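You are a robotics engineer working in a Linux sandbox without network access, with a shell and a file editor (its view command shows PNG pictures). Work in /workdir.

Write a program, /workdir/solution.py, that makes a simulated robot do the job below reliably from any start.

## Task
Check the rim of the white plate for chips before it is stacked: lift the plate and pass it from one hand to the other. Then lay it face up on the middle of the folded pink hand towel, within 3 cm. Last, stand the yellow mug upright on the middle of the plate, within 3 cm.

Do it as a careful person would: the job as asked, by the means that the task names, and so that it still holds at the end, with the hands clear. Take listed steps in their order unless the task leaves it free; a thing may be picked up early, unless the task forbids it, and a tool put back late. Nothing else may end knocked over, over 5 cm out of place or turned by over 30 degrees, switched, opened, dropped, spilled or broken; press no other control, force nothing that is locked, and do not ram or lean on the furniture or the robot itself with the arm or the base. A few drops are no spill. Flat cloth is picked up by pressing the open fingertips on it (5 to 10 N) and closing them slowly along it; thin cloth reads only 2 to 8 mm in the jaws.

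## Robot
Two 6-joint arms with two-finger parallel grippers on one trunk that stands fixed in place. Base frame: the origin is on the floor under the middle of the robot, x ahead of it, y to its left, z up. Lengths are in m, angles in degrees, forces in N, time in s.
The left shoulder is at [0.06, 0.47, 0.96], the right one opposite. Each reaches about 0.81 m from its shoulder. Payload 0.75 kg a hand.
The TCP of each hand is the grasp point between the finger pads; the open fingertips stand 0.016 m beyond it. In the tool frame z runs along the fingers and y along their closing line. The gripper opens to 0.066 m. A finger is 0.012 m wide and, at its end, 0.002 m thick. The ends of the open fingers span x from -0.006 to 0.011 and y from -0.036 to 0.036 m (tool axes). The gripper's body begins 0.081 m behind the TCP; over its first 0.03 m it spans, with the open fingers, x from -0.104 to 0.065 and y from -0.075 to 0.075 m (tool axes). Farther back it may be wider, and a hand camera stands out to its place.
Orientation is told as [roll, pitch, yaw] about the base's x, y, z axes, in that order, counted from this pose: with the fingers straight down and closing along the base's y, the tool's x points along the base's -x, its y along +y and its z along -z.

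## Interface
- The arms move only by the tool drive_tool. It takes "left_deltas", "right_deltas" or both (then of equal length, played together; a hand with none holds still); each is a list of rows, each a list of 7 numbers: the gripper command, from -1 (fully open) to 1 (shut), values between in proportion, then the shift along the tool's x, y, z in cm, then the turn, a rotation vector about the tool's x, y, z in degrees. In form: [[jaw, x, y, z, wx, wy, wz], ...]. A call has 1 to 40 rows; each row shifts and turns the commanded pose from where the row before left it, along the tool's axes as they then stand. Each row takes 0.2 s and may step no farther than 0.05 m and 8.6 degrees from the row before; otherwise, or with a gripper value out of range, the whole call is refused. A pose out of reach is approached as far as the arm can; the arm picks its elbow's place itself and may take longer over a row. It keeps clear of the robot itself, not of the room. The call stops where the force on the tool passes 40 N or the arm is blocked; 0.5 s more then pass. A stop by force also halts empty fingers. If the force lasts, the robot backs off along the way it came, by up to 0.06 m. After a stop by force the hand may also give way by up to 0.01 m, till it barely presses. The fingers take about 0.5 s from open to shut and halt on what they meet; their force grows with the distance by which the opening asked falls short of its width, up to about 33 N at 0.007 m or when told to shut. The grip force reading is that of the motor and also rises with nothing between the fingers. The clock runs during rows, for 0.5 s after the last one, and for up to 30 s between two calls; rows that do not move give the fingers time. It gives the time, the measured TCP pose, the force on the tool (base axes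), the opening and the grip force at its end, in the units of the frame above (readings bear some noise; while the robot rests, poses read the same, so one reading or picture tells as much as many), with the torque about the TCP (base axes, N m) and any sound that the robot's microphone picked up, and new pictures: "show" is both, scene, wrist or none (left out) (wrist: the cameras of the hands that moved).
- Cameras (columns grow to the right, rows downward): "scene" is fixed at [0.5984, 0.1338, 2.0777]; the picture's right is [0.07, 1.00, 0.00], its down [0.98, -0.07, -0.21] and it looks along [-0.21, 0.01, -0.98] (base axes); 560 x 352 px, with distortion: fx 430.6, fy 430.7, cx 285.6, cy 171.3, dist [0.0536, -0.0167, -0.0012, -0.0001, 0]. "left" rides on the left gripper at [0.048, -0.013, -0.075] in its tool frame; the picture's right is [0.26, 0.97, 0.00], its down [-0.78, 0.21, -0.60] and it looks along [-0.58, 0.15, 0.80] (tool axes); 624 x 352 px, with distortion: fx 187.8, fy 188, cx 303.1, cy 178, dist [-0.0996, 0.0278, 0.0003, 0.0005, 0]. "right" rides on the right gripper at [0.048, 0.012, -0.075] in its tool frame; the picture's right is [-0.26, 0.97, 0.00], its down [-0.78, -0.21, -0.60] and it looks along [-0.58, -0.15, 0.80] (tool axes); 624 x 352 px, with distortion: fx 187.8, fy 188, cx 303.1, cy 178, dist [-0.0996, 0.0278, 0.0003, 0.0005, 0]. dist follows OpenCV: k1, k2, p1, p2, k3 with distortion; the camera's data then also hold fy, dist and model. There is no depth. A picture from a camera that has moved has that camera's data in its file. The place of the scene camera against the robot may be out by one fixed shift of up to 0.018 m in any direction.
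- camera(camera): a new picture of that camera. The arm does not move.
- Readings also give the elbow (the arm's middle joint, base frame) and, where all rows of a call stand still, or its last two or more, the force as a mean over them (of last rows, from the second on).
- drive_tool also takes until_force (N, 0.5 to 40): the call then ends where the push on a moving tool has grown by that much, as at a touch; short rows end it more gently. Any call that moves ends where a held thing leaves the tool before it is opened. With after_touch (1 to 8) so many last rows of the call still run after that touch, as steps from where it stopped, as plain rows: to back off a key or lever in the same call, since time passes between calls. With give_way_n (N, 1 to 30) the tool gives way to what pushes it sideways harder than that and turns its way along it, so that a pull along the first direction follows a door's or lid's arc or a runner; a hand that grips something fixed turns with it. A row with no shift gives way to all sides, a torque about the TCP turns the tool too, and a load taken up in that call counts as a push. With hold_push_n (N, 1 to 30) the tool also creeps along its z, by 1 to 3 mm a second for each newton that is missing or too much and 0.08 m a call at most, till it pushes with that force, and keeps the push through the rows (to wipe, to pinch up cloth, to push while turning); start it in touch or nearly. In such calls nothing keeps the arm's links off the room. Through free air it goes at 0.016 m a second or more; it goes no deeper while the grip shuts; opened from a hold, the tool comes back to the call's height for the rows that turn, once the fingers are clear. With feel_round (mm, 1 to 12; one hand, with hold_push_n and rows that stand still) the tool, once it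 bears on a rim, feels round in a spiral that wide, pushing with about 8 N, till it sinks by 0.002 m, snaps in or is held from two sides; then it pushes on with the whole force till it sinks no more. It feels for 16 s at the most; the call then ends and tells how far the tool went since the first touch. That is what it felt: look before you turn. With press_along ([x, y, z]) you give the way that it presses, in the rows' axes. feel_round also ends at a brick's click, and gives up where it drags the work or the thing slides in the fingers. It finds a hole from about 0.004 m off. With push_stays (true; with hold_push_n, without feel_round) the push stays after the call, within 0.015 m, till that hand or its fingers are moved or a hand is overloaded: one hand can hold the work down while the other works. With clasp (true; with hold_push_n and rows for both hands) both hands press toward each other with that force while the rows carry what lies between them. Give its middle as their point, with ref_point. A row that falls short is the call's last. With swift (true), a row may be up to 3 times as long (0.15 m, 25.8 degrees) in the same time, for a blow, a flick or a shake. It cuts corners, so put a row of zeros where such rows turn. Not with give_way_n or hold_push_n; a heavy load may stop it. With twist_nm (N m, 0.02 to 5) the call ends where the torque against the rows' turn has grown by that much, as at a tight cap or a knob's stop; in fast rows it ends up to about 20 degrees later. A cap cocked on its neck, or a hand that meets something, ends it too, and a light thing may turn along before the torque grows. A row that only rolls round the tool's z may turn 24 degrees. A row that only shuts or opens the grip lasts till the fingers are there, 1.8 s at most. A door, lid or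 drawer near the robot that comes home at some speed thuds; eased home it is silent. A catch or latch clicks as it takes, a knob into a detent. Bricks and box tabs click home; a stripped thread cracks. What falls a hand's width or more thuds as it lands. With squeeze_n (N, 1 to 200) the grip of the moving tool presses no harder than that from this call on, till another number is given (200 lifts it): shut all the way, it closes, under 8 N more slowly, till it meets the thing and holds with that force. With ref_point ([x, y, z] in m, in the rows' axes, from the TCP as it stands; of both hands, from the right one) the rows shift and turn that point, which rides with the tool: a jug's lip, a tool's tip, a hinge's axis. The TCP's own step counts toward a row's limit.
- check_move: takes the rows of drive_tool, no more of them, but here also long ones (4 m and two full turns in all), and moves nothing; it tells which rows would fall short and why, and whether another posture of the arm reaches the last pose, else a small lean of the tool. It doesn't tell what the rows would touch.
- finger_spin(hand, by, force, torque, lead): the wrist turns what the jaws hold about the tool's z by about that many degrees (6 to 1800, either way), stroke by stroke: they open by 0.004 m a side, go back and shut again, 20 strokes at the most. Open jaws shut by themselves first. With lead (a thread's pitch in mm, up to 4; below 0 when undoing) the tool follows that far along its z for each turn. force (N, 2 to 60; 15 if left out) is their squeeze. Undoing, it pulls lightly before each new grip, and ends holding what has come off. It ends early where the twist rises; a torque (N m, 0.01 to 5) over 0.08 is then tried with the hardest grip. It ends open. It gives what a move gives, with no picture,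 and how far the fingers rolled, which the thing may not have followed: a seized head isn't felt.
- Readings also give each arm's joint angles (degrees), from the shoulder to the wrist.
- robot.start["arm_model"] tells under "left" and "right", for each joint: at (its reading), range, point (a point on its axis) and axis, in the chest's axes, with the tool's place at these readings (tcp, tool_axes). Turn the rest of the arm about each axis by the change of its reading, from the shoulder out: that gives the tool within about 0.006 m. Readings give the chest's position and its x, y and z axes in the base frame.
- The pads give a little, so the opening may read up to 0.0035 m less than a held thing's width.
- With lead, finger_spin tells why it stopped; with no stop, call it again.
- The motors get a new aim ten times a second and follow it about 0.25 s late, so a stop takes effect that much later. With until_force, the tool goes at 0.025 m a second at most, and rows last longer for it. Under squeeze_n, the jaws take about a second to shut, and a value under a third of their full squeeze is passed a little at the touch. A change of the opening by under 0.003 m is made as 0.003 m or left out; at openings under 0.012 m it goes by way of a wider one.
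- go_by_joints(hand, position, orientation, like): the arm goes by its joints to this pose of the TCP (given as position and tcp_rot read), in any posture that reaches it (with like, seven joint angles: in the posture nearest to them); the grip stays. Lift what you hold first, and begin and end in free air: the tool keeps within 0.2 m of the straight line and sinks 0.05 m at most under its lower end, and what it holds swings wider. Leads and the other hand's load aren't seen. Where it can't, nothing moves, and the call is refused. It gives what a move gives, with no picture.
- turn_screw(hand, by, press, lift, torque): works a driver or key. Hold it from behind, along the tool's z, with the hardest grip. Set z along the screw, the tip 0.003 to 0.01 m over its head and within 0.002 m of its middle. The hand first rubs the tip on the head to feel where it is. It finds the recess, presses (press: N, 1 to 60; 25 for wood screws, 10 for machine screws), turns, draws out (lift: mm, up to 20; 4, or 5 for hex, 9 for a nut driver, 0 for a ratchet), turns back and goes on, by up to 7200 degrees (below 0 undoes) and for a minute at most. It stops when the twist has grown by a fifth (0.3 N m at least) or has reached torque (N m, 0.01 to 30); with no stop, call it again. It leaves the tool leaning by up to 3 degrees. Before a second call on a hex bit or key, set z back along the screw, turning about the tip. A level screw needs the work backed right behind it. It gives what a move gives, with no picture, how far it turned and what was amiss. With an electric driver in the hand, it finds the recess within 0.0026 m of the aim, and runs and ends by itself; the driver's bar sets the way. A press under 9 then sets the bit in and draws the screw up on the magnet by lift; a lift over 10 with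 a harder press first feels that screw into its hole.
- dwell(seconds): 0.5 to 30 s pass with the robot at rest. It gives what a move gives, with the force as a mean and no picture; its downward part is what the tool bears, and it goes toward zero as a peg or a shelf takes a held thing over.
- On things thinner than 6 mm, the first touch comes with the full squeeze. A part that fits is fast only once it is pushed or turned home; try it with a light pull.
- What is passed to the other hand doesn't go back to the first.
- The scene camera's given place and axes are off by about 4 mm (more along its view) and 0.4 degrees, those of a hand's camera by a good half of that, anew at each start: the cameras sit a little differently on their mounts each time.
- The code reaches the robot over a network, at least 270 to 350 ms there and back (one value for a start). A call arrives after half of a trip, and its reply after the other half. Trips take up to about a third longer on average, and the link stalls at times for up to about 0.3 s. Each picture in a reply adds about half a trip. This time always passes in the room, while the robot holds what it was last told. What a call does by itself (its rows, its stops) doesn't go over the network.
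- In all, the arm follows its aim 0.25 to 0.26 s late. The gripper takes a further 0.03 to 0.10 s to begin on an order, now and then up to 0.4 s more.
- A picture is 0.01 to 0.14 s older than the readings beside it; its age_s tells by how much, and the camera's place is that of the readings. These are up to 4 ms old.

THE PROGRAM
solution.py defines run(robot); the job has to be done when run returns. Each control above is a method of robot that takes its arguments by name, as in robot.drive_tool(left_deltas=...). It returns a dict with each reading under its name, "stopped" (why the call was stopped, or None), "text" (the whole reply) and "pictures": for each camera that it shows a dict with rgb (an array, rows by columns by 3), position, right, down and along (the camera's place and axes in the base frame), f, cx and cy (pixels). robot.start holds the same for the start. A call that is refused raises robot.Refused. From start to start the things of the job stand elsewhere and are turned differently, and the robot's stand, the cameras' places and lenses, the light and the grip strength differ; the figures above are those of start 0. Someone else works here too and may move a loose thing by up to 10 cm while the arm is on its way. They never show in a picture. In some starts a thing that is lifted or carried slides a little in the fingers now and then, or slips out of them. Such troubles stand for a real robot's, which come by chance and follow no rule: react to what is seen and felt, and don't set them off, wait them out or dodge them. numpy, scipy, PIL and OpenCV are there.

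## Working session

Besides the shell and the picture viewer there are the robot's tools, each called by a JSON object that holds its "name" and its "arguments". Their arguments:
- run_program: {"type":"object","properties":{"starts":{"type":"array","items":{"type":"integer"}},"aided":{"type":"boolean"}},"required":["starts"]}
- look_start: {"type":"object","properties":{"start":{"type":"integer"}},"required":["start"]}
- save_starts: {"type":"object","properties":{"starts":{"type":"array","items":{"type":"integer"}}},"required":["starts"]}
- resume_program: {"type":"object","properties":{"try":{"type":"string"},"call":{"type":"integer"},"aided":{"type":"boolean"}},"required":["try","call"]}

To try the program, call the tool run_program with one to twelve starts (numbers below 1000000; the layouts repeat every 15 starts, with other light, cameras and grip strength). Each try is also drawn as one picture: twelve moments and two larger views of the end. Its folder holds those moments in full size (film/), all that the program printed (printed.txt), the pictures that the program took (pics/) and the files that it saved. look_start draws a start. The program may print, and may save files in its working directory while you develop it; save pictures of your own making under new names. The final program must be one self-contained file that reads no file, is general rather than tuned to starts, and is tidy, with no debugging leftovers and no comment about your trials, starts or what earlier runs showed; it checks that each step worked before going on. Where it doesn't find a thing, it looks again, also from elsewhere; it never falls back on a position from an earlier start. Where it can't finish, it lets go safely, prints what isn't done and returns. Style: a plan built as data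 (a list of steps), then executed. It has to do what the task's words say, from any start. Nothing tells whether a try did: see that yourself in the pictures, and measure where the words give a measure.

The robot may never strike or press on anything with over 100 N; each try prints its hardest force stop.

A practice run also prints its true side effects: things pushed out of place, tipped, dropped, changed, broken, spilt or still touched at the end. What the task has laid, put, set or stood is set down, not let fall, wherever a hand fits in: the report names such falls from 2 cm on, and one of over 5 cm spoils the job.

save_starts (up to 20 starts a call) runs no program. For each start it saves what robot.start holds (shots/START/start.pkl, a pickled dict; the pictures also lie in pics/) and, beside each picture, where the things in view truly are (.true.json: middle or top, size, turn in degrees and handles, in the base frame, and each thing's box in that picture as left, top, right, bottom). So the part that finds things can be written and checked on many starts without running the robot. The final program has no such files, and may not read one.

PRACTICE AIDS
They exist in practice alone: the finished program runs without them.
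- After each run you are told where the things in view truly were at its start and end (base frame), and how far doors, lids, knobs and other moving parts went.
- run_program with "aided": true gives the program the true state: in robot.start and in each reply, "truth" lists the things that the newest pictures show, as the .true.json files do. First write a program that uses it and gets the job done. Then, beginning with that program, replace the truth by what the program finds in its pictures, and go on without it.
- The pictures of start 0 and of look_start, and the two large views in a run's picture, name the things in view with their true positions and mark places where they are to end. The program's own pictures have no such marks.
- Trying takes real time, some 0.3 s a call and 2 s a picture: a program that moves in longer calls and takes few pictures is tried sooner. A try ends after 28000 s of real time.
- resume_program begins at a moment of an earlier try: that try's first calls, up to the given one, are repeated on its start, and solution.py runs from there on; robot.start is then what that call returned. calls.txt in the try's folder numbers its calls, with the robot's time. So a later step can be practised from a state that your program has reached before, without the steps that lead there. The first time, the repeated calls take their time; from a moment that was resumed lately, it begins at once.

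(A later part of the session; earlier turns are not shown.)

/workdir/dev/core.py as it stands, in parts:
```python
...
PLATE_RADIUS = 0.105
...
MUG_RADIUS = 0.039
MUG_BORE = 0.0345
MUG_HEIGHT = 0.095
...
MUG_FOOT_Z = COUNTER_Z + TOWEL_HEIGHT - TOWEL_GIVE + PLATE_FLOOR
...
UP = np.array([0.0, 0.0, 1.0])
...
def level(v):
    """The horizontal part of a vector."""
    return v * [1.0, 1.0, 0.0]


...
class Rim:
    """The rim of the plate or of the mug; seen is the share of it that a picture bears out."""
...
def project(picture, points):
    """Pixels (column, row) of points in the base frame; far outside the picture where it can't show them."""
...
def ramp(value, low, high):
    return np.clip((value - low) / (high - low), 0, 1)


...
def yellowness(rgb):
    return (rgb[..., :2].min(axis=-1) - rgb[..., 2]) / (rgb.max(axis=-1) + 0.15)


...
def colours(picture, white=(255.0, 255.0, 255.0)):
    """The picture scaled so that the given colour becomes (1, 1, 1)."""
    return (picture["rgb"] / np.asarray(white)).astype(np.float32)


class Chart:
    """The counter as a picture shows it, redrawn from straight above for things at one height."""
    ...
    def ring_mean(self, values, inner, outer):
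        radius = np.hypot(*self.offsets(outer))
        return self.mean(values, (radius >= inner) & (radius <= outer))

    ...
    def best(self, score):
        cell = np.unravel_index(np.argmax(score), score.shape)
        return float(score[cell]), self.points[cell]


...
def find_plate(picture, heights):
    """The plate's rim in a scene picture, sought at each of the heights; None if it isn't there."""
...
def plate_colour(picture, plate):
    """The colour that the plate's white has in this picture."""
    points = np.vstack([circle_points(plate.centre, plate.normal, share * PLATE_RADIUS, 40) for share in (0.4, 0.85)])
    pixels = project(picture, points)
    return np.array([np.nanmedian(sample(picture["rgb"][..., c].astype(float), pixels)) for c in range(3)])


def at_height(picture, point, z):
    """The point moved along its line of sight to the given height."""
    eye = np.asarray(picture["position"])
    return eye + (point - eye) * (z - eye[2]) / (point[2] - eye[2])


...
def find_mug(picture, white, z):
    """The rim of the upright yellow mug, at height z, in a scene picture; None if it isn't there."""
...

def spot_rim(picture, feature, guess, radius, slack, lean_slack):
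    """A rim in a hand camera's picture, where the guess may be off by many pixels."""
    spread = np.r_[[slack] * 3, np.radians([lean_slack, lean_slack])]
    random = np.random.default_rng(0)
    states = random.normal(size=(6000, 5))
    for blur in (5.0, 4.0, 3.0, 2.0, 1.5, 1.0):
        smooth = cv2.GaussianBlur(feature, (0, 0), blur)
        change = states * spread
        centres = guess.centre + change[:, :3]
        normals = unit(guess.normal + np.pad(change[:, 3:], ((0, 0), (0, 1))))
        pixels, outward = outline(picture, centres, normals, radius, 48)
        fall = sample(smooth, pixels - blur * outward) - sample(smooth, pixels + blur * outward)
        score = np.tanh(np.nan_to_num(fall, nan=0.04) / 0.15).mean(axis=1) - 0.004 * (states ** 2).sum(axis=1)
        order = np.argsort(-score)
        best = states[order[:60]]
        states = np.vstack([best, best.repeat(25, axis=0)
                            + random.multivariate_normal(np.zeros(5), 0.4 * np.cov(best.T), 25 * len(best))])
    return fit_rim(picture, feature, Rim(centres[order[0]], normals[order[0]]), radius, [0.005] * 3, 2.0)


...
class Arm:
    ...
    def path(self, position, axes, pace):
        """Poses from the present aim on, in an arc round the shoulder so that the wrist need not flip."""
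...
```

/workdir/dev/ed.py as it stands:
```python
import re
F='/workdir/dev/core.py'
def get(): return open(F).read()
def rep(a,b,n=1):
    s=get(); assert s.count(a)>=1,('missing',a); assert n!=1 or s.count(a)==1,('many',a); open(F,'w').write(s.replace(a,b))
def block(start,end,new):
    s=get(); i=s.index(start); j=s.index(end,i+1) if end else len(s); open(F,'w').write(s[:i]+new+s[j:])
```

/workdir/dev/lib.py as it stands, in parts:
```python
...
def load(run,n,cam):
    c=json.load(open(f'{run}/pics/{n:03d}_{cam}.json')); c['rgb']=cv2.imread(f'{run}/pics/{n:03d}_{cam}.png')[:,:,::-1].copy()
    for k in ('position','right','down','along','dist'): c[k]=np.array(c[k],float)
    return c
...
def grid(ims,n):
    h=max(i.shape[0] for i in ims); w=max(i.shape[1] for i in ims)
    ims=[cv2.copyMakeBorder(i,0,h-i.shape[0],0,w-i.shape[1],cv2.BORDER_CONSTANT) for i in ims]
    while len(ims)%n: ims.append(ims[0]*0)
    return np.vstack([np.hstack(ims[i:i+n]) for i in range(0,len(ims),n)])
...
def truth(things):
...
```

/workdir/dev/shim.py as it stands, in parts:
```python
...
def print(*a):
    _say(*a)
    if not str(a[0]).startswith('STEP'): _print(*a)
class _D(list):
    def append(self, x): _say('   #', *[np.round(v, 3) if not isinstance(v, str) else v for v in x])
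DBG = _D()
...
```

{"name": "run_program", "arguments": {"starts": [0,5,6,7,8,10,11,12,13,14], "aided": true}}

```text
start 0: the program ran to its end; ended at 95 s after 63 calls; force stops 0; side effects: none; picture: runs/009_start0/film.png
truly, at the start (base frame, m): plate middle [0.56, 0.27, 0.967], turned -90.0 degrees; folded hand towel middle [0.476, 0.07, 0.888], turned -174.0 degrees; mug middle [0.462, -0.3, 0.908], turned -90.0 degrees; mug middle [0.52, 0.531, 0.908], turned -90.0 degrees
truly, at the end (base frame, m): plate middle [0.475, 0.073, 0.921], turned -112.0 degrees; folded hand towel middle [0.476, 0.07, 0.885], turned -174.0 degrees; mug middle [0.261, -0.59, 0.047], turned -46.0 degrees; rolled socks middle [0.686, -0.32, 0.883]; mug middle [0.52, 0.531, 0.908], turned -90.0 degrees; rechargeable battery middle [0.708, -0.19, 0.871], turned -174.0 degrees; rechargeable battery middle [0.726, -0.148, 0.871], turned -76.0 degrees; rechargeable battery middle [0.742, -0.192, 0.871], turned 135.0 degrees; rechargeable battery middle [0.713, -0.106, 0.871], turned 17.0 degrees; battery tray middle [0.74, -0.15, 0.87], turned -90.0 degrees; press stud middle [0.69, -0.458, 0.866], turned -90.0 degrees; rechargeable battery middle [0.753, -0.159, 0.871], turned 134.0 degrees; rechargeable battery middle [0.77, -0.197, 0.871], turned 174.0 degrees; rolled socks middle [0.775, -0.32, 0.886]; rechargeable battery middle [0.754, -0.125, 0.871], turned -106.0 degrees; mug middle [0.56, 0.251, 0.908], turned -90.0 degrees
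truly, parts that move: left bench drawer slides from 0 (shut) to 328 (open) mm: 0 at the start, 0 to 0 on the way, 0 at the end; battery tester contact arm turns from 0 (shut) to 95 (open) degrees: 95 at the start, 95 to 95 on the way, 95 at the end; middle bench drawer slides from 0 (shut) to 328 (open) mm: 0 at the start, 0 to 0 on the way, 0 at the end; battery tester test button slides from 0 (shut) to 2 (open) mm: -0 at the start, -0 to -0 on the way, -0 at the end
TROUBLE the right hand lost its load

start 5: the program ran to its end; ended at 123 s after 80 calls; force stops 0; side effects: none; picture: runs/009_start5/film.png
truly, at the start (base frame, m): plate middle [0.51, 0.27, 0.967], turned -90.0 degrees; folded hand towel middle [0.478, -0.077, 0.888], turned 121.0 degrees; mug middle [0.38, -0.408, 0.908], turned -90.0 degrees; mug middle [0.47, 0.531, 0.908], turned -90.0 degrees
truly, at the end (base frame, m): plate middle [0.469, -0.063, 0.917], turned -117.0 degrees; folded hand towel middle [0.478, -0.077, 0.883], turned 121.0 degrees; mug middle [0.459, -0.077, 0.958], turned -81.0 degrees; mug middle [0.47, 0.531, 0.908], turned -90.0 degrees; mug middle [0.51, 0.251, 0.908], turned -90.0 degrees; stud press lever middle [0.704, -0.67, 1.127], turned to -0.0 degrees (shut 0.0, open 28.0); rolled socks middle [0.636, -0.32, 0.883]; curtain rings drawer middle [0.02, -0.734, 1.019], slid to 0.0 (shut 0.0, open 0.117); stud tray middle [0.67, -0.49, 0.866], turned -90.0 degrees
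truly, parts that move: left bench drawer slides from 0 (shut) to 328 (open) mm: 0 at the start, 0 to 0 on the way, 0 at the end; battery tester contact arm turns from 0 (shut) to 95 (open) degrees: 95 at the start, 95 to 95 on the way, 95 at the end; battery tester test button slides from 0 (shut) to 2 (open) mm: -0 at the start, -0 to -0 on the way, -0 at the end; middle bench drawer slides from 0 (shut) to 328 (open) mm: 0 at the start, 0 to 0 on the way, 0 at the end; right bench drawer slides from 0 (shut) to 328 (open) mm: 0 at the start, 0 to 0 on the way, 0 at the end; stud press lever turns from 0 (shut) to 28 (open) degrees: -0 at the start, -0 to -0 on the way, -0 at the end; curtain rings drawer slides from 0 (shut) to 117 (open) mm: 0 at the start, 0 to 0 on the way, 0 at the end
plate 1.4 cm from the towel's middle, mug 1.1 cm from the plate's middle

start 6: the program ran to its end; ended at 124 s after 82 calls; force stops 0; side effects: none; picture: runs/009_start6/film.png
truly, at the start (base frame, m): plate middle [0.46, 0.27, 0.967], turned -90.0 degrees; folded hand towel middle [0.39, -0.029, 0.888], turned -110.0 degrees; mug middle [0.51, -0.45, 0.908], turned -90.0 degrees; mug middle [0.46, 0.251, 0.908], turned -90.0 degrees; rechargeable battery middle [0.613, -0.106, 0.871], turned 17.0 degrees
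truly, at the end (base frame, m): plate middle [0.393, -0.025, 0.917], turned -106.0 degrees; folded hand towel middle [0.39, -0.029, 0.883], turned -110.0 degrees; mug middle [0.403, -0.032, 0.958], turned -48.0 degrees; mug middle [0.42, 0.531, 0.908], turned -90.0 degrees; mug middle [0.46, 0.251, 0.908], turned -90.0 degrees; press stud middle [0.59, -0.458, 0.866], turned -90.0 degrees; stud press lever middle [0.654, -0.67, 1.127], turned to -0.0 degrees (shut 0.0, open 28.0); press stud middle [0.59, -0.522, 0.866], turned -90.0 degrees; press stud middle [0.597, -0.49, 0.866], turned -90.0 degrees; rolled socks middle [0.585, -0.32, 0.883]; press stud middle [0.612, -0.514, 0.866], turned -90.0 degrees; stud tray middle [0.62, -0.49, 0.866], turned -90.0 degrees; press stud middle [0.626, -0.479, 0.866], turned -90.0 degrees; press stud middle [0.626, -0.497, 0.866], turned -90.0 degrees; press stud middle [0.627, -0.53, 0.866], turned -90.0 degrees; press stud middle [0.64, -0.443, 0.866], turned -90.0 degrees
truly, parts that move: left bench drawer slides from 0 (shut) to 328 (open) mm: 0 at the start, 0 to 0 on the way, 0 at the end; battery tester contact arm turns from 0 (shut) to 95 (open) degrees: 95 at the start, 95 to 95 on the way, 95 at the end; battery tester test button slides from 0 (shut) to 2 (open) mm: -0 at the start, -0 to -0 on the way, -0 at the end; middle bench drawer slides from 0 (shut) to 328 (open) mm: 0 at the start, 0 to 0 on the way, 0 at the end; stud press lever turns from 0 (shut) to 28 (open) degrees: -0 at the start, -0 to -0 on the way, -0 at the end

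start 7: the program ran to its end; ended at 95 s after 67 calls; force stops 0; side effects: none; picture: runs/009_start7/film.png
truly, at the start (base frame, m): plate middle [0.51, 0.27, 0.967], turned -90.0 degrees; folded hand towel middle [0.483, -0.125, 0.888], turned -5.0 degrees; mug middle [0.382, -0.433, 0.908], turned -90.0 degrees; mug middle [0.47, 0.531, 0.908], turned -90.0 degrees
truly, at the end (base frame, m): plate middle [0.49, -0.122, 0.923], turned -126.0 degrees; folded hand towel middle [0.483, -0.125, 0.885], turned -5.0 degrees; mug middle [0.414, -0.478, 0.908], turned -86.0 degrees; mug middle [0.47, 0.531, 0.908], turned -90.0 degrees; rolled socks middle [0.635, -0.32, 0.883]; press stud middle [0.64, -0.458, 0.866], turned -90.0 degrees; press stud middle [0.647, -0.49, 0.866], turned -90.0 degrees; press stud middle [0.64, -0.522, 0.866], turned -90.0 degrees; stud tray middle [0.67, -0.49, 0.866], turned -90.0 degrees; press stud middle [0.662, -0.514, 0.866], turned -90.0 degrees; right bench drawer middle [0.522, -0.539, 0.721], slid to 0.0 (shut 0.0, open 0.328); rechargeable battery middle [0.658, -0.19, 0.871], turned -174.0 degrees; mug middle [0.51, 0.251, 0.908], turned -90.0 degrees; press stud middle [0.677, -0.53, 0.866], turned -90.0 degrees; press stud middle [0.701, -0.495, 0.866], turned -90.0 degrees; rolled socks middle [0.725, -0.32, 0.886]
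truly, parts that move: left bench drawer slides from 0 (shut) to 328 (open) mm: 0 at the start, 0 to 0 on the way, 0 at the end; battery tester contact arm turns from 0 (shut) to 95 (open) degrees: 95 at the start, 95 to 95 on the way, 95 at the end; battery tester test button slides from 0 (shut) to 2 (open) mm: -0 at the start, -0 to -0 on the way, -0 at the end; middle bench drawer slides from 0 (shut) to 328 (open) mm: 0 at the start, 0 to 0 on the way, 0 at the end; right bench drawer slides from 0 (shut) to 328 (open) mm: 0 at the start, 0 to 0 on the way, 0 at the end
TROUBLE the right hand's camera doesn't show the mug's rim

start 8: the program ran to its end; ended at 123 s after 86 calls; force stops 0; side effects: none; picture: runs/009_start8/film.png
truly, at the start (base frame, m): plate middle [0.51, 0.27, 0.967], turned -90.0 degrees; folded hand towel middle [0.439, -0.129, 0.888], turned 97.0 degrees; mug middle [0.507, -0.383, 0.908], turned -90.0 degrees; mug middle [0.47, 0.531, 0.908], turned -90.0 degrees
truly, at the end (base frame, m): plate middle [0.443, -0.121, 0.916], turned -122.0 degrees; folded hand towel middle [0.44, -0.128, 0.882], turned 97.0 degrees; mug middle [0.456, -0.134, 0.957], turned -66.0 degrees; mug middle [0.47, 0.531, 0.908], turned -90.0 degrees; mug middle [0.51, 0.251, 0.908], turned -90.0 degrees; press stud middle [0.64, -0.458, 0.866], turned -90.0 degrees; press stud middle [0.64, -0.522, 0.866], turned -90.0 degrees; press stud middle [0.647, -0.49, 0.866], turned -90.0 degrees; stud press lever middle [0.704, -0.67, 1.127], turned to -0.0 degrees (shut 0.0, open 28.0); rolled socks middle [0.635, -0.32, 0.883]; press stud middle [0.662, -0.514, 0.866], turned -90.0 degrees; stud tray middle [0.67, -0.49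, 0.866], turned -90.0 degrees; press stud middle [0.676, -0.479, 0.866], turned -90.0 degrees; press stud middle [0.676, -0.497, 0.866], turned -90.0 degrees; press stud middle [0.677, -0.53, 0.866], turned -90.0 degrees
truly, parts that move: left bench drawer slides from 0 (shut) to 328 (open) mm: 0 at the start, 0 to 0 on the way, 0 at the end; battery tester contact arm turns from 0 (shut) to 95 (open) degrees: 95 at the start, 95 to 95 on the way, 95 at the end; battery tester test button slides from 0 (shut) to 2 (open) mm: -0 at the start, -0 to -0 on the way, -0 at the end; middle bench drawer slides from 0 (shut) to 328 (open) mm: 0 at the start, 0 to 0 on the way, 0 at the end; stud press lever turns from 0 (shut) to 28 (open) degrees: -0 at the start, -0 to -0 on the way, -0 at the end

start 10: the program ran to its end; ended at 117 s after 79 calls; force stops 0; side effects: none; picture: runs/009_start10/film.png
truly, at the start (base frame, m): plate middle [0.51, 0.27, 0.967], turned -90.0 degrees; folded hand towel middle [0.448, -0.01, 0.888], turned 24.0 degrees; mug middle [0.452, -0.255, 0.908], turned -90.0 degrees; mug middle [0.47, 0.531, 0.908], turned -90.0 degrees
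truly, at the end (base frame, m): plate middle [0.458, 0.0, 0.919], turned -118.0 degrees; folded hand towel middle [0.449, -0.009, 0.883], turned 24.0 degrees; mug middle [0.45, -0.012, 0.959], turned -85.0 degrees; mug middle [0.47, 0.531, 0.908], turned -90.0 degrees; mug middle [0.51, 0.251, 0.908], turned -90.0 degrees; press stud middle [0.64, -0.458, 0.866], turned -90.0 degrees; press stud middle [0.647, -0.49, 0.866], turned -90.0 degrees; stud press lever middle [0.704, -0.67, 1.127], turned to -0.0 degrees (shut 0.0, open 28.0); rolled socks middle [0.636, -0.32, 0.883]; curtain rings drawer middle [0.02, -0.734, 1.019], slid to 0.0 (shut 0.0, open 0.117); stud tray middle [0.67, -0.49, 0.866], turned -90.0 degrees; press stud middle [0.676, -0.479, 0.866], turned -90.0 degrees
truly, parts that move: left bench drawer slides from 0 (shut) to 328 (open) mm: 0 at the start, 0 to 0 on the way, 0 at the end; battery tester contact arm turns from 0 (shut) to 95 (open) degrees: 95 at the start, 95 to 95 on the way, 95 at the end; battery tester test button slides from 0 (shut) to 2 (open) mm: -0 at the start, -0 to -0 on the way, -0 at the end; middle bench drawer slides from 0 (shut) to 328 (open) mm: 0 at the start, 0 to 0 on the way, 0 at the end; curtain rings drawer slides from 0 (shut) to 117 (open) mm: 0 at the start, 0 to 0 on the way, 0 at the end; stud press lever turns from 0 (shut) to 28 (open) degrees: -0 at the start, -0 to -0 on the way, -0 at the end
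plate 1.2 cm from the towel's middle, mug 1.0 cm from the plate's middle

start 11: the program ran to its end; ended at 118 s after 81 calls; force stops 0; side effects: none; picture: runs/009_start11/film.png
truly, at the start (base frame, m): plate middle [0.46, 0.27, 0.967], turned -90.0 degrees; folded hand towel middle [0.42, 0.022, 0.888], turned 79.0 degrees; mug middle [0.329, -0.281, 0.908], turned -90.0 degrees; mug middle [0.46, 0.251, 0.908], turned -90.0 degrees; stud press lever middle [0.654, -0.67, 1.127], turned to -0.0 degrees (shut 0.0, open 28.0); press stud middle [0.59, -0.458, 0.866], turned -90.0 degrees; press stud middle [0.59, -0.522, 0.866], turned -90.0 degrees; press stud middle [0.597, -0.49, 0.866], turned -90.0 degrees; rolled socks middle [0.586, -0.32, 0.883]; stud tray middle [0.62, -0.49, 0.866], turned -90.0 degrees
truly, at the end (base frame, m): plate middle [0.421, 0.021, 0.916], turned -126.0 degrees; folded hand towel middle [0.42, 0.022, 0.882], turned 79.0 degrees; mug middle [0.412, -0.003, 0.957], turned -90.0 degrees; mug middle [0.42, 0.531, 0.908], turned -90.0 degrees; mug middle [0.46, 0.251, 0.908], turned -90.0 degrees; press stud middle [0.59, -0.458, 0.866], turned -90.0 degrees; stud press lever middle [0.654, -0.67, 1.127], turned to -0.0 degrees (shut 0.0, open 28.0); press stud middle [0.59, -0.522, 0.866], turned -90.0 degrees; press stud middle [0.597, -0.49, 0.866], turned -90.0 degrees; rolled socks middle [0.586, -0.32, 0.883]; stud tray middle [0.62, -0.49, 0.866], turned -90.0 degrees; left bench drawer middle [0.472, 0.474, 0.721], slid to 0.0 (shut 0.0, open 0.328); right bench drawer middle [0.472, -0.539, 0.721], slid to 0.0 (shut 0.0, open 0.328)
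truly, parts that move: stud press lever turns from 0 (shut) to 28 (open) degrees: -0 at the start, -0 to -0 on the way, -0 at the end; left bench drawer slides from 0 (shut) to 328 (open) mm: 0 at the start, 0 to 0 on the way, 0 at the end; battery tester contact arm turns from 0 (shut) to 95 (open) degrees: 95 at the start, 95 to 95 on the way, 95 at the end; battery tester test button slides from 0 (shut) to 2 (open) mm: -0 at the start, -0 to -0 on the way, -0 at the end; middle bench drawer slides from 0 (shut) to 328 (open) mm: 0 at the start, 0 to 0 on the way, 0 at the end; right bench drawer slides from 0 (shut) to 328 (open) mm: 0 at the start, 0 to 0 on the way, 0 at the end
plate 0.4 cm from the towel's middle, mug 1.1 cm from the plate's middle

start 12: the program ran to its end; ended at 123 s after 87 calls; force stops 0; side effects: none; picture: runs/009_start12/film.png
truly, at the start (base frame, m): plate middle [0.51, 0.27, 0.967], turned -90.0 degrees; folded hand towel middle [0.47, -0.046, 0.888], turned 105.0 degrees; mug middle [0.456, -0.298, 0.908], turned -90.0 degrees; mug middle [0.51, 0.251, 0.908], turned -90.0 degrees
truly, at the end (base frame, m): plate middle [0.469, -0.042, 0.919], turned -134.0 degrees; folded hand towel middle [0.47, -0.046, 0.884], turned 105.0 degrees; mug middle [0.471, -0.062, 0.96], turned -77.0 degrees; mug middle [0.47, 0.531, 0.908], turned -90.0 degrees; mug middle [0.51, 0.251, 0.908], turned -90.0 degrees; press stud middle [0.64, -0.458, 0.866], turned -90.0 degrees; press stud middle [0.64, -0.522, 0.866], turned -90.0 degrees; press stud middle [0.647, -0.49, 0.866], turned -90.0 degrees; stud press lever middle [0.704, -0.67, 1.127], turned to -0.0 degrees (shut 0.0, open 28.0); rolled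 socks middle [0.636, -0.32, 0.883]; press stud middle [0.662, -0.514, 0.866], turned -90.0 degrees; stud tray middle [0.67, -0.49, 0.866], turned -90.0 degrees; press stud middle [0.676, -0.479, 0.866], turned -90.0 degrees; press stud middle [0.676, -0.497, 0.866], turned -90.0 degrees; press stud middle [0.678, -0.53, 0.866], turned -90.0 degrees
truly, parts that move: left bench drawer slides from 0 (shut) to 328 (open) mm: 0 at the start, 0 to 0 on the way, 0 at the end; battery tester contact arm turns from 0 (shut) to 95 (open) degrees: 95 at the start, 95 to 95 on the way, 95 at the end; battery tester test button slides from 0 (shut) to 2 (open) mm: -0 at the start, -0 to -0 on the way, -0 at the end; middle bench drawer slides from 0 (shut) to 328 (open) mm: 0 at the start, 0 to 0 on the way, 0 at the end; stud press lever turns from 0 (shut) to 28 (open) degrees: -0 at the start, -0 to -0 on the way, -0 at the end
plate 0.3 cm from the towel's middle, mug 0.6 cm from the plate's middle

start 13: the program ran to its end; ended at 127 s after 85 calls; force stops 0; side effects: none; picture: runs/009_start13/film.png
truly, at the start (base frame, m): plate middle [0.56, 0.22, 0.967], turned -90.0 degrees; folded hand towel middle [0.459, -0.174, 0.888], turned 89.0 degrees; mug middle [0.494, -0.518, 0.908], turned -90.0 degrees; mug middle [0.52, 0.481, 0.908], turned -90.0 degrees
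truly, at the end (base frame, m): plate middle [0.457, -0.166, 0.918], turned -117.0 degrees; folded hand towel middle [0.459, -0.174, 0.883], turned 89.0 degrees; mug middle [0.457, -0.174, 0.959], turned -60.0 degrees; mug middle [0.52, 0.481, 0.908], turned -90.0 degrees; grey thread drawer middle [0.07, -0.784, 1.187], slid to 0.0 (shut 0.0, open 0.117); thimbles drawer middle [0.07, -0.784, 1.103], slid to 0.0 (shut 0.0, open 0.117); mug middle [0.56, 0.201, 0.908], turned -90.0 degrees; curtain rings drawer middle [0.07, -0.784, 1.019], slid to 0.0 (shut 0.0, open 0.117)
truly, parts that move: left bench drawer slides from 0 (shut) to 328 (open) mm: 0 at the start, 0 to 0 on the way, 0 at the end; battery tester contact arm turns from 0 (shut) to 95 (open) degrees: 95 at the start, 95 to 95 on the way, 95 at the end; battery tester test button slides from 0 (shut) to 2 (open) mm: -0 at the start, -0 to -0 on the way, -0 at the end; middle bench drawer slides from 0 (shut) to 328 (open) mm: 0 at the start, 0 to 0 on the way, 0 at the end; stud press lever turns from 0 (shut) to 28 (open) degrees: -0 at the start, -0 to -0 on the way, -0 at the end; grey thread drawer slides from 0 (shut) to 117 (open) mm: 0 at the start, 0 to 0 on the way, 0 at the end; thimbles drawer slides from 0 (shut) to 117 (open) mm: 0 at the start, 0 to 0 on the way, 0 at the end; curtain rings drawer slides from 0 (shut) to 117 (open) mm: 0 at the start, 0 to 0 on the way, 0 at the end

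start 14: the program ran to its end; ended at 128 s after 85 calls; force stops 0; side effects: none; picture: runs/009_start14/film.png
truly, at the start (base frame, m): plate middle [0.51, 0.22, 0.967], turned -90.0 degrees; folded hand towel middle [0.442, -0.012, 0.888], turned 158.0 degrees; mug middle [0.525, -0.552, 0.908], turned -90.0 degrees; mug middle [0.47, 0.481, 0.908], turned -90.0 degrees
truly, at the end (base frame, m): plate middle [0.443, -0.009, 0.917], turned -110.0 degrees; folded hand towel middle [0.442, -0.012, 0.883], turned 158.0 degrees; mug middle [0.45, -0.01, 0.958], turned -33.0 degrees; mug middle [0.47, 0.481, 0.908], turned -90.0 degrees; mug middle [0.51, 0.201, 0.908], turned -90.0 degrees; rolled socks middle [0.635, -0.37, 0.883]; stud tray middle [0.67, -0.54, 0.866], turned -90.0 degrees; thimbles drawer middle [0.02, -0.784, 1.103], slid to 0.0 (shut 0.0, open 0.117)
truly, parts that move: left bench drawer slides from 0 (shut) to 328 (open) mm: 0 at the start, 0 to 0 on the way, 0 at the end; battery tester contact arm turns from 0 (shut) to 95 (open) degrees: 95 at the start, 95 to 95 on the way, 95 at the end; battery tester test button slides from 0 (shut) to 2 (open) mm: -0 at the start, -0 to -0 on the way, -0 at the end; middle bench drawer slides from 0 (shut) to 328 (open) mm: 0 at the start, 0 to 0 on the way, 0 at the end; stud press ram slides from 0 (shut) to 46 (open) mm: -0 at the start, -0 to -0 on the way, -0 at the end; tag printer print button slides from 0 (shut) to 2 (open) mm: -0 at the start, -0 to -0 on the way, -0 at the end; thimbles drawer slides from 0 (shut) to 117 (open) mm: 0 at the start, 0 to 0 on the way, 0 at the end
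```

```bash
cd /workdir; sed -n '/STEP lift_mug/,$p' runs/009_start0/trace.txt | cut -c1-260; echo; sed -n '/STEP lift_mug/,$p' runs/009_start7/trace.txt | cut -c1-200; python -c "
import pickle
L=pickle.load(open('runs/009_start0/log.pkl','rb'))
for n,name,kw,r in L[-6:-3]: print(n,name,[l for l in r['text'].split('\n') if not l.startswith(('left','right_','chest'))], len(kw.get('right_deltas',[])))
"
```

```text
STEP lift_mug
50 cam scene P[0.475,0.073,0.921]y-112.0t0 F[0.476,0.07,0.885]y-174.0t0 M[0.462,-0.3,0.908]y-90.0t0
   # mug 0.939 0.725
51 go r 78.2 [0.422,-0.2658,1.0411] [0.4,-23.2,29.3] [0,1,-10] 0.0158 0.0 [-4,101,0,60,0] 
52 dr r 79.7 [0.4223,-0.2683,1.0086] [0.0,-25.3,29.4] [5,3,6] 0.0398 0.0 [-4,108,0,50,0] 
53 cam scene P[0.475,0.073,0.921]y-112.0t0 F[0.476,0.07,0.885]y-174.0t0 M[0.462,-0.3,0.908]y-90.0t0
   # mug 0.855 0.65
54 cam right P[0.475,0.073,0.921]y-112.0t0 F[0.476,0.07,0.885]y-174.0t0 M[0.462,-0.3,0.908]y-90.0t0
   # spotmug [ 0.451 -0.29   0.955] [ 2.579 -0.058] 0.833
   # handle 1.0 270
55 dr r 82.8 [0.4296,-0.2605,0.9864] [1.2,-22.8,28.9] [-12,-7,-3] 0.0398 0.1 [0,107,2,50,-1] 
56 cam right P[0.475,0.073,0.921]y-112.0t0 F[0.476,0.07,0.885]y-174.0t0 M[0.462,-0.3,0.908]y-90.0t0
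   # spotmug [ 0.452 -0.289  0.956] [2.456 0.031] 0.783
   # handle 1.0 270
57 dr r 85.5 [0.4336,-0.258,0.9438] [1.2,-23.8,28.8] [2,1,8] 0.0398 0.1 [4,112,2,41,-1] 
58 dr r 87.2 [0.4332,-0.2575,0.9427] [1.3,-23.7,29.1] [-3,-2,6] 0.0048 33.2 [4,112,2,41,-2] 
59 dr r 91.0 [0.4334,-0.2573,1.0339] [1.3,-21.0,29.2] [-2,-3,-2] 0.0 25.2 [0,97,2,62,-1] stopped in row 12 (right hand): the held thing left the tool; the commanded pose is now the measured one
TROUBLE the right hand lost its load
60 dw r 92.8 [0.4334,-0.2572,1.034] [1.3,-21.1,29.2] [-2,-2,-1] 0.0 26.3 [0,97,2,62,-1]  heard:thud, thud
61 cam scene P[0.475,0.073,0.921]y-112.0t0 F[0.476,0.07,0.885]y-174.0t0 M[0.261,-0.59,0.047]y-46.0t37
62 cam left P[0.475,0.073,0.921]y-112.0t0 F[0.476,0.07,0.885]y-174.0t0 M[0.261,-0.59,0.047]y-46.0t37
63 cam right P[0.475,0.073,0.921]y-112.0t0 F[0.476,0.07,0.885]y-174.0t0 M[0.261,-0.59,0.047]y-46.0t37

STEP lift_mug
57 cam scene P[0.49,-0.122,0.923]y-126.0t0 F[0.483,-0.125,0.885]y-5.0t0 M[0.382,-0.433,0.908]y-90.0t0
   # mug 0.88 0.733
58 go r 86.1 [0.3657,-0.3937,1.0559] [0.1,-11.6,13.6] [-9,0,-7] 0.016 0.1 [-16,108,0,76,0] 
59 dr r 87.6 [0.3664,-0.3943,1.0124] [0.0,-11.9,13.6] [-2,2,6] 0.0401 0.1 [-15,116,0,67,0] 
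60 cam scene P[0.49,-0.122,0.923]y-126.0t0 F[0.483,-0.125,0.885]y-5.0t0 M[0.382,-0.433,0.908]y-90.0t0
   # mug 0.266 0.633
61 cam right P[0.49,-0.122,0.923]y-126.0t0 F[0.483,-0.125,0.885]y-5.0t0 M[0.382,-0.433,0.908]y-90.0t0
   # spotmug [ 0.382 -0.418  0.962] [3.174 4.397] 0.783
   # handle 0.8 280
62 dr r 90.4 [0.3711,-0.3823,0.9902] [-3.2,-7.4,16.0] [-10,-5,-4] 0.0401 0.0 [-10,115,-4,68,3] 
63 cam right P[0.49,-0.122,0.923]y-126.0t0 F[0.483,-0.125,0.885]y-5.0t0 M[0.414,-0.478,0.908]y-86.0t0
   # spotmug [ 0.379 -0.421  0.966] [2.267 5.822] 0.0
TROUBLE the right hand's camera doesn't show the mug's rim
64 dw r 92.9 [0.3719,-0.3812,0.9909] [-3.3,-7.3,16.1] [-9,-4,-3] 0.0401 0.0 [-10,114,-4,68,3] 
65 cam scene P[0.49,-0.122,0.923]y-126.0t0 F[0.483,-0.125,0.885]y-5.0t0 M[0.414,-0.478,0.908]y-86.0t0
66 cam left P[0.49,-0.122,0.923]y-126.0t0 F[0.483,-0.125,0.885]y-5.0t0 M[0.414,-0.478,0.908]y-86.0t0
67 cam right P[0.49,-0.122,0.923]y-126.0t0 F[0.483,-0.125,0.885]y-5.0t0 M[0.414,-0.478,0.908]y-86.0t0
58 drive_tool ['t: 87.2', "right joints allow a turn about the tool's z of: [170.0, -170.0]"] 3
59 drive_tool ['t: 91.0', "right joints allow a turn about the tool's z of: [170.0, -170.0]", 'stopped in row 12 (right hand): the held thing left the tool; the commanded pose is now the measured one'] 13
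60 dwell ['t: 92.8', 'heard: thud, thud'] 0
```

View /workdir/runs/009_start0/film.png

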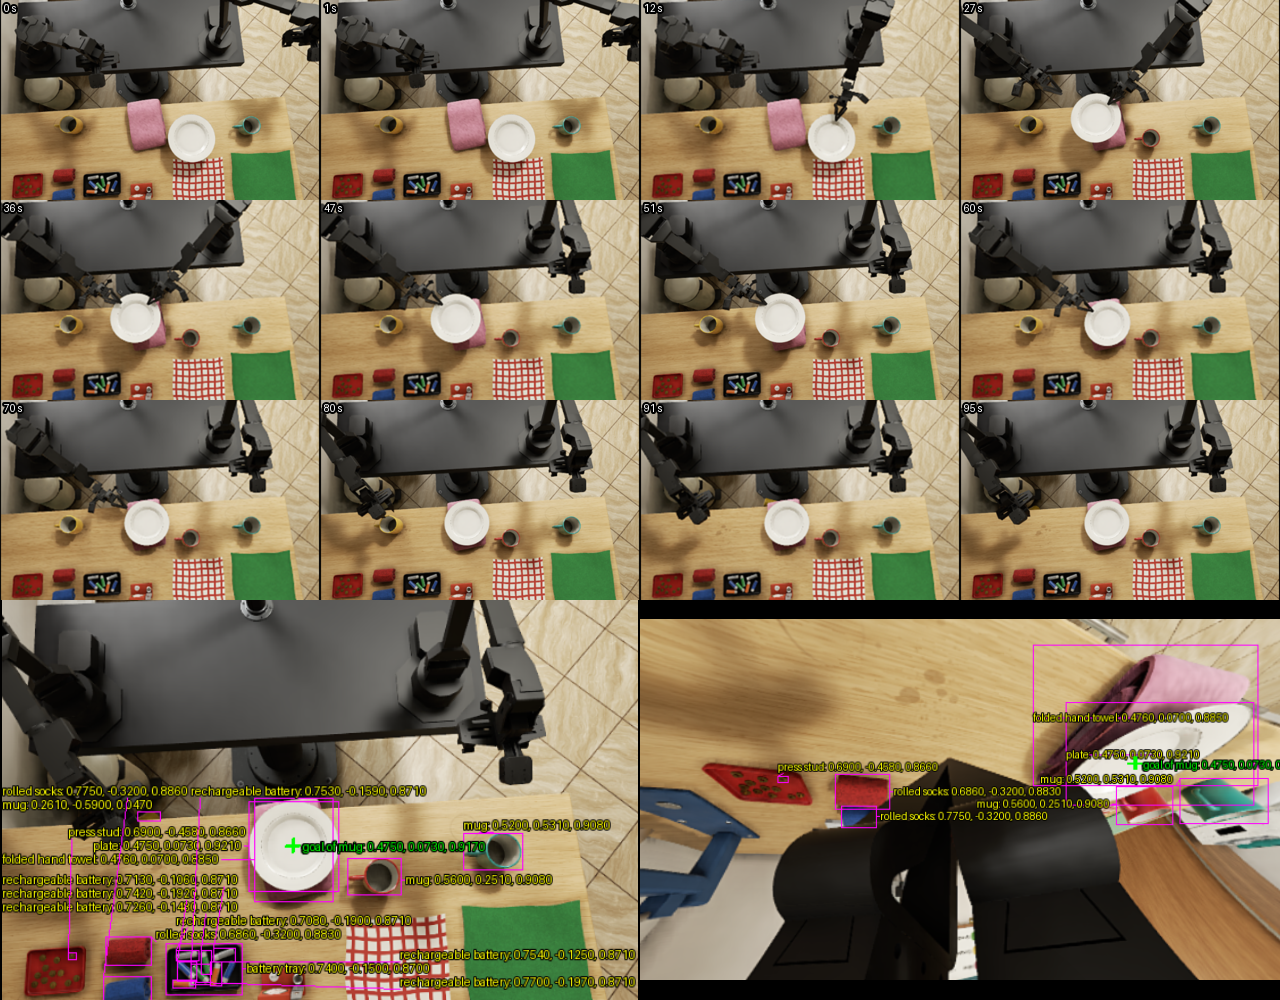

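```bash
cd /workdir/dev; cat > t6.py <<'EOF'
import sys,glob; sys.path.insert(0,'/workdir/dev')
from lib import *
import core; from core import *
core.DBG=D=[]
ims=[]
for run in sorted(glob.glob('../runs/00[89]_*')):
    L=pickle.load(open(f'{run}/log.pkl','rb'))
    r=[r for n,name,kw,r in L if name=='camera' and kw['camera']=='scene'][-1]; c=r['pictures']['scene']; T=truth(r['truth'])
    if T['mug'][2]<.99: continue
    p=find_plate(c,[.93]); w=plate_colour(c,p); m=find_mug(c,w,1.005)
    u=project(c,p.centre).astype(int); im=c['rgb'][u[1]-50:u[1]+50,u[0]-50:u[0]+50,::-1]
    y=yellowness(colours(c,w))[u[1]-50:u[1]+50,u[0]-50:u[0]+50]
    ims.append(np.vstack([cv2.resize(im,(220,220),interpolation=cv2.INTER_CUBIC),cv2.resize(cv2.cvtColor((np.clip(y*2,0,1)*255).astype(np.uint8),cv2.COLOR_GRAY2BGR),(220,220))])); print(run,np.round(D[-1][1:],2),w.round())
cv2.imwrite('/tmp/a.png',grid(ims,6))
EOF
python t6.py
```

```text
../runs/008_start3 [0.5  0.78] [210. 201. 179.]
../runs/008_start4 [0.54 0.81] [217. 212. 202.]
../runs/008_start9 [0.31 0.52] [203. 196. 174.]
../runs/009_start10 [0.36 0.64] [214. 205. 166.]
../runs/009_start11 [0.35 0.41] [212. 204. 189.]
../runs/009_start12 [0.51 0.62] [187. 172. 146.]
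../runs/009_start13 [0.13 0.4 ] [194. 176. 148.]
../runs/009_start14 [0.25 0.45] [172. 168. 151.]
../runs/009_start5 [0.36 0.76] [220. 204. 178.]
../runs/009_start6 [0.23 0.25] [216. 209. 193.]
../runs/009_start8 [0.31 0.44] [222. 208. 186.]
```

View /tmp/a.png

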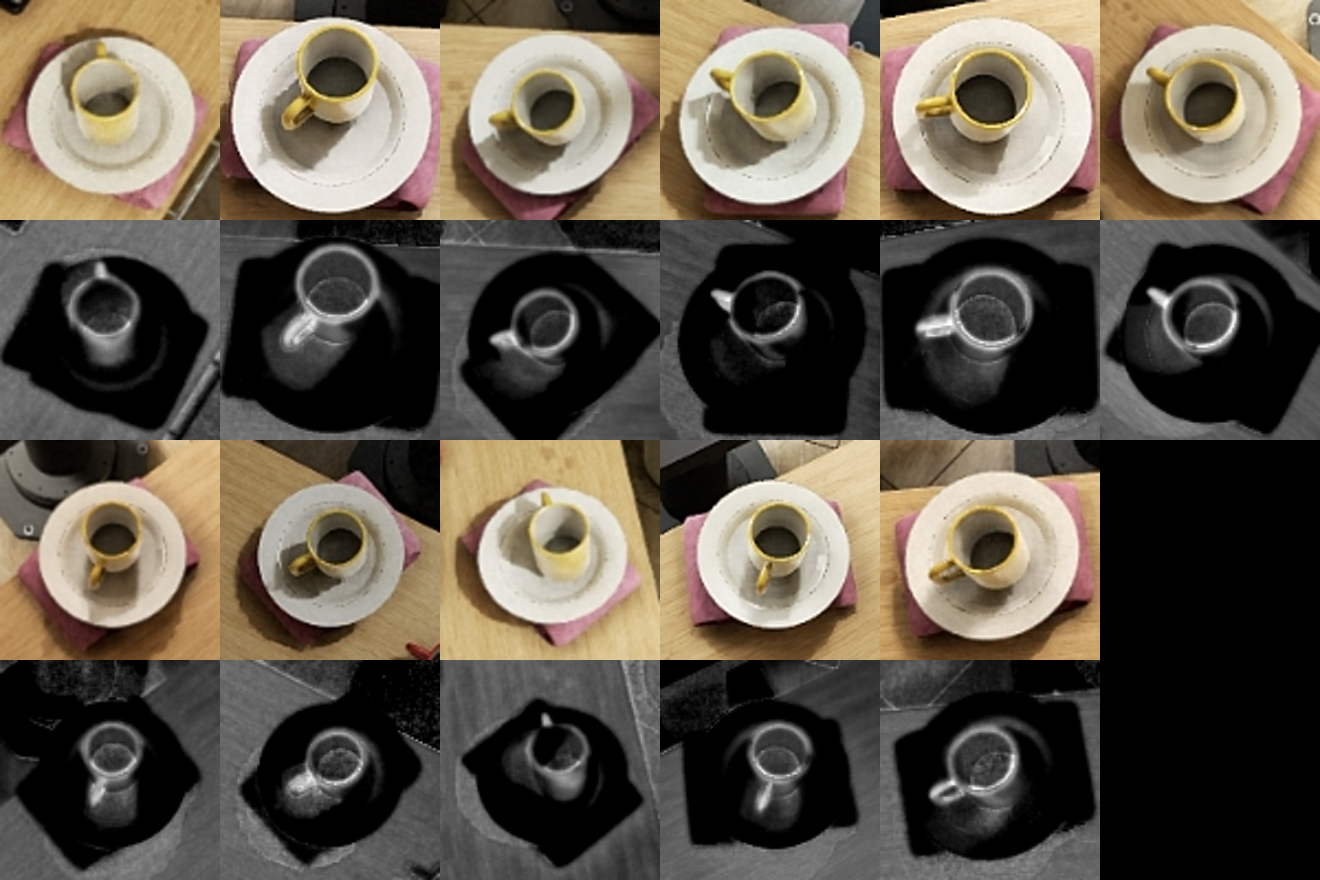

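```bash
cd /workdir/dev; cat > /tmp/e3.py <<'EOF'
import sys; sys.path.insert(0,'/workdir/dev')
from ed import *
if 'def find_mug_on_plate' not in get():
  rep('''def spot_rim(picture''','''def find_mug_on_plate(picture, white, plate):
    """The rim of the mug that stands upright on the plate, a thin yellow ring on white; None if it isn't there."""
    z = MUG_FOOT_Z + MUG_HEIGHT
    chart = Chart(picture, colours(picture, white), z)
    lines = cv2.morphologyEx(yellowness(chart.rgb), cv2.MORPH_TOPHAT, np.ones((7, 7)))
    over_plate = np.linalg.norm(level(chart.points - plate.centre), axis=-1) < PLATE_RADIUS
    ring = chart.ring_mean(ramp(lines, 0.03, 0.1), MUG_BORE, MUG_RADIUS + 0.001)
    inside = chart.ring_mean(ramp(lines, 0.03, 0.1), 0.7 * MUG_BORE, 0.85 * MUG_BORE)
    score, centre = chart.best((ring - 0.3 * inside) * over_plate)
    DBG.append(('mug on plate', score))
    return Rim(centre, UP) if score > 0.5 else None


def spot_rim(picture''')
EOF
python /tmp/e3.py
cat > t6.py <<'EOF'
import sys,glob; sys.path.insert(0,'/workdir/dev')
from lib import *
import core; from core import *
core.DBG=D=[]
for run in sorted(glob.glob('../runs/'+sys.argv[1])):
    L=pickle.load(open(f'{run}/log.pkl','rb')); out=[]
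    for r in [r for n,name,kw,r in L if name=='camera' and kw['camera']=='scene']:
        c=r['pictures']['scene']; T=truth(r['truth'])
        if T['plate'][2]>.94: continue
        p=find_plate(c,[.93]); w=plate_colour(c,p); p.centre=at_height(c,p.centre,.93); m=find_mug_on_plate(c,w,p)
        on='mug' in T and .99<T['mug'][2]<1.01
        out.append(f"{'ON' if on else ''}{D[-1][1]:.2f}"+(str(np.round(((m.centre-p.centre)-(T['mug']-T['plate']))[:2]*1e3)) if m else ''))
    print(run[8:],*out)
EOF
python t6.py '00[89]_*'
```

```text
Traceback (most recent call last):
  File "/workdir/dev/t6.py", line 10, in <module>
    p=find_plate(c,[.93]); w=plate_colour(c,p); p.centre=at_height(c,p.centre,.93); m=find_mug_on_plate(c,w,p)
                             ~~~~~~~~~~~~^^^^^
  File "/workdir/dev/core.py", line 245, in plate_colour
    points = np.vstack([circle_points(plate.centre, plate.normal, share * PLATE_RADIUS, 40) for share in (0.4, 0.85)])
                                      ^^^^^^^^^^^^
AttributeError: 'NoneType' object has no attribute 'centre'
```

```bash
cd /workdir/dev; sed -i "s/p=find_plate(c,\[.93\]); w=/p=find_plate(c,[.93])\n        if not p: out.append(f'NOPLATE{np.round(D[-1][1:],2)}'); continue\n        w=/" t6.py; python t6.py '00[89]_*'
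```

```text
008_start3 0.14 0.13 0.13 0.13 0.14 0.13 NOPLATE[0.35 0.76] ON0.94[ 4. -1.] ON0.94[ 4. -1.]
008_start4 0.13 0.13 0.12 0.14 NOPLATE[0.57 0.2 ] ON0.99[-0. -0.] ON0.99[-0. -0.]
008_start9 0.19 0.19 0.19 0.19 NOPLATE[0.42 0.21] ON0.94[ 3. -2.] ON0.93[ 3. -2.] ON0.93[ 3. -2.] ON0.93[ 3. -2.] ON0.94[ 3. -2.] ON0.94[ 3. -2.]
009_start0 0.07 0.05 0.06 0.06
009_start10 0.14 0.14 0.13 0.13 ON0.98[ 1. -1.] ON0.97[ 1. -1.]
009_start11 0.12 0.16 0.12 0.11 ON0.94[-0. -1.] ON0.94[-0. -1.]
009_start12 0.12 0.13 0.12 0.12 ON0.97[ 2. -3.] ON0.97[ 2. -3.]
009_start13 0.10 0.11 0.11 0.12 ON0.79[ 2. -0.] ON0.81[ 2. -1.]
009_start14 0.17 0.18 0.17 0.18 ON0.94[ 3. -1.] ON0.92[ 3. -1.]
009_start5 0.08 0.10 0.10 0.08 ON0.87[ 4. -2.] ON0.87[ 4. -2.]
009_start6 0.20 0.22 0.18 0.18 ON0.82[1. 1.] ON0.82[1. 1.]
009_start7 0.06 0.06 0.03 0.03
009_start8 0.22 0.22 0.22 0.22 ON0.95[ 1. -2.] ON0.95[ 1. -2.]
```

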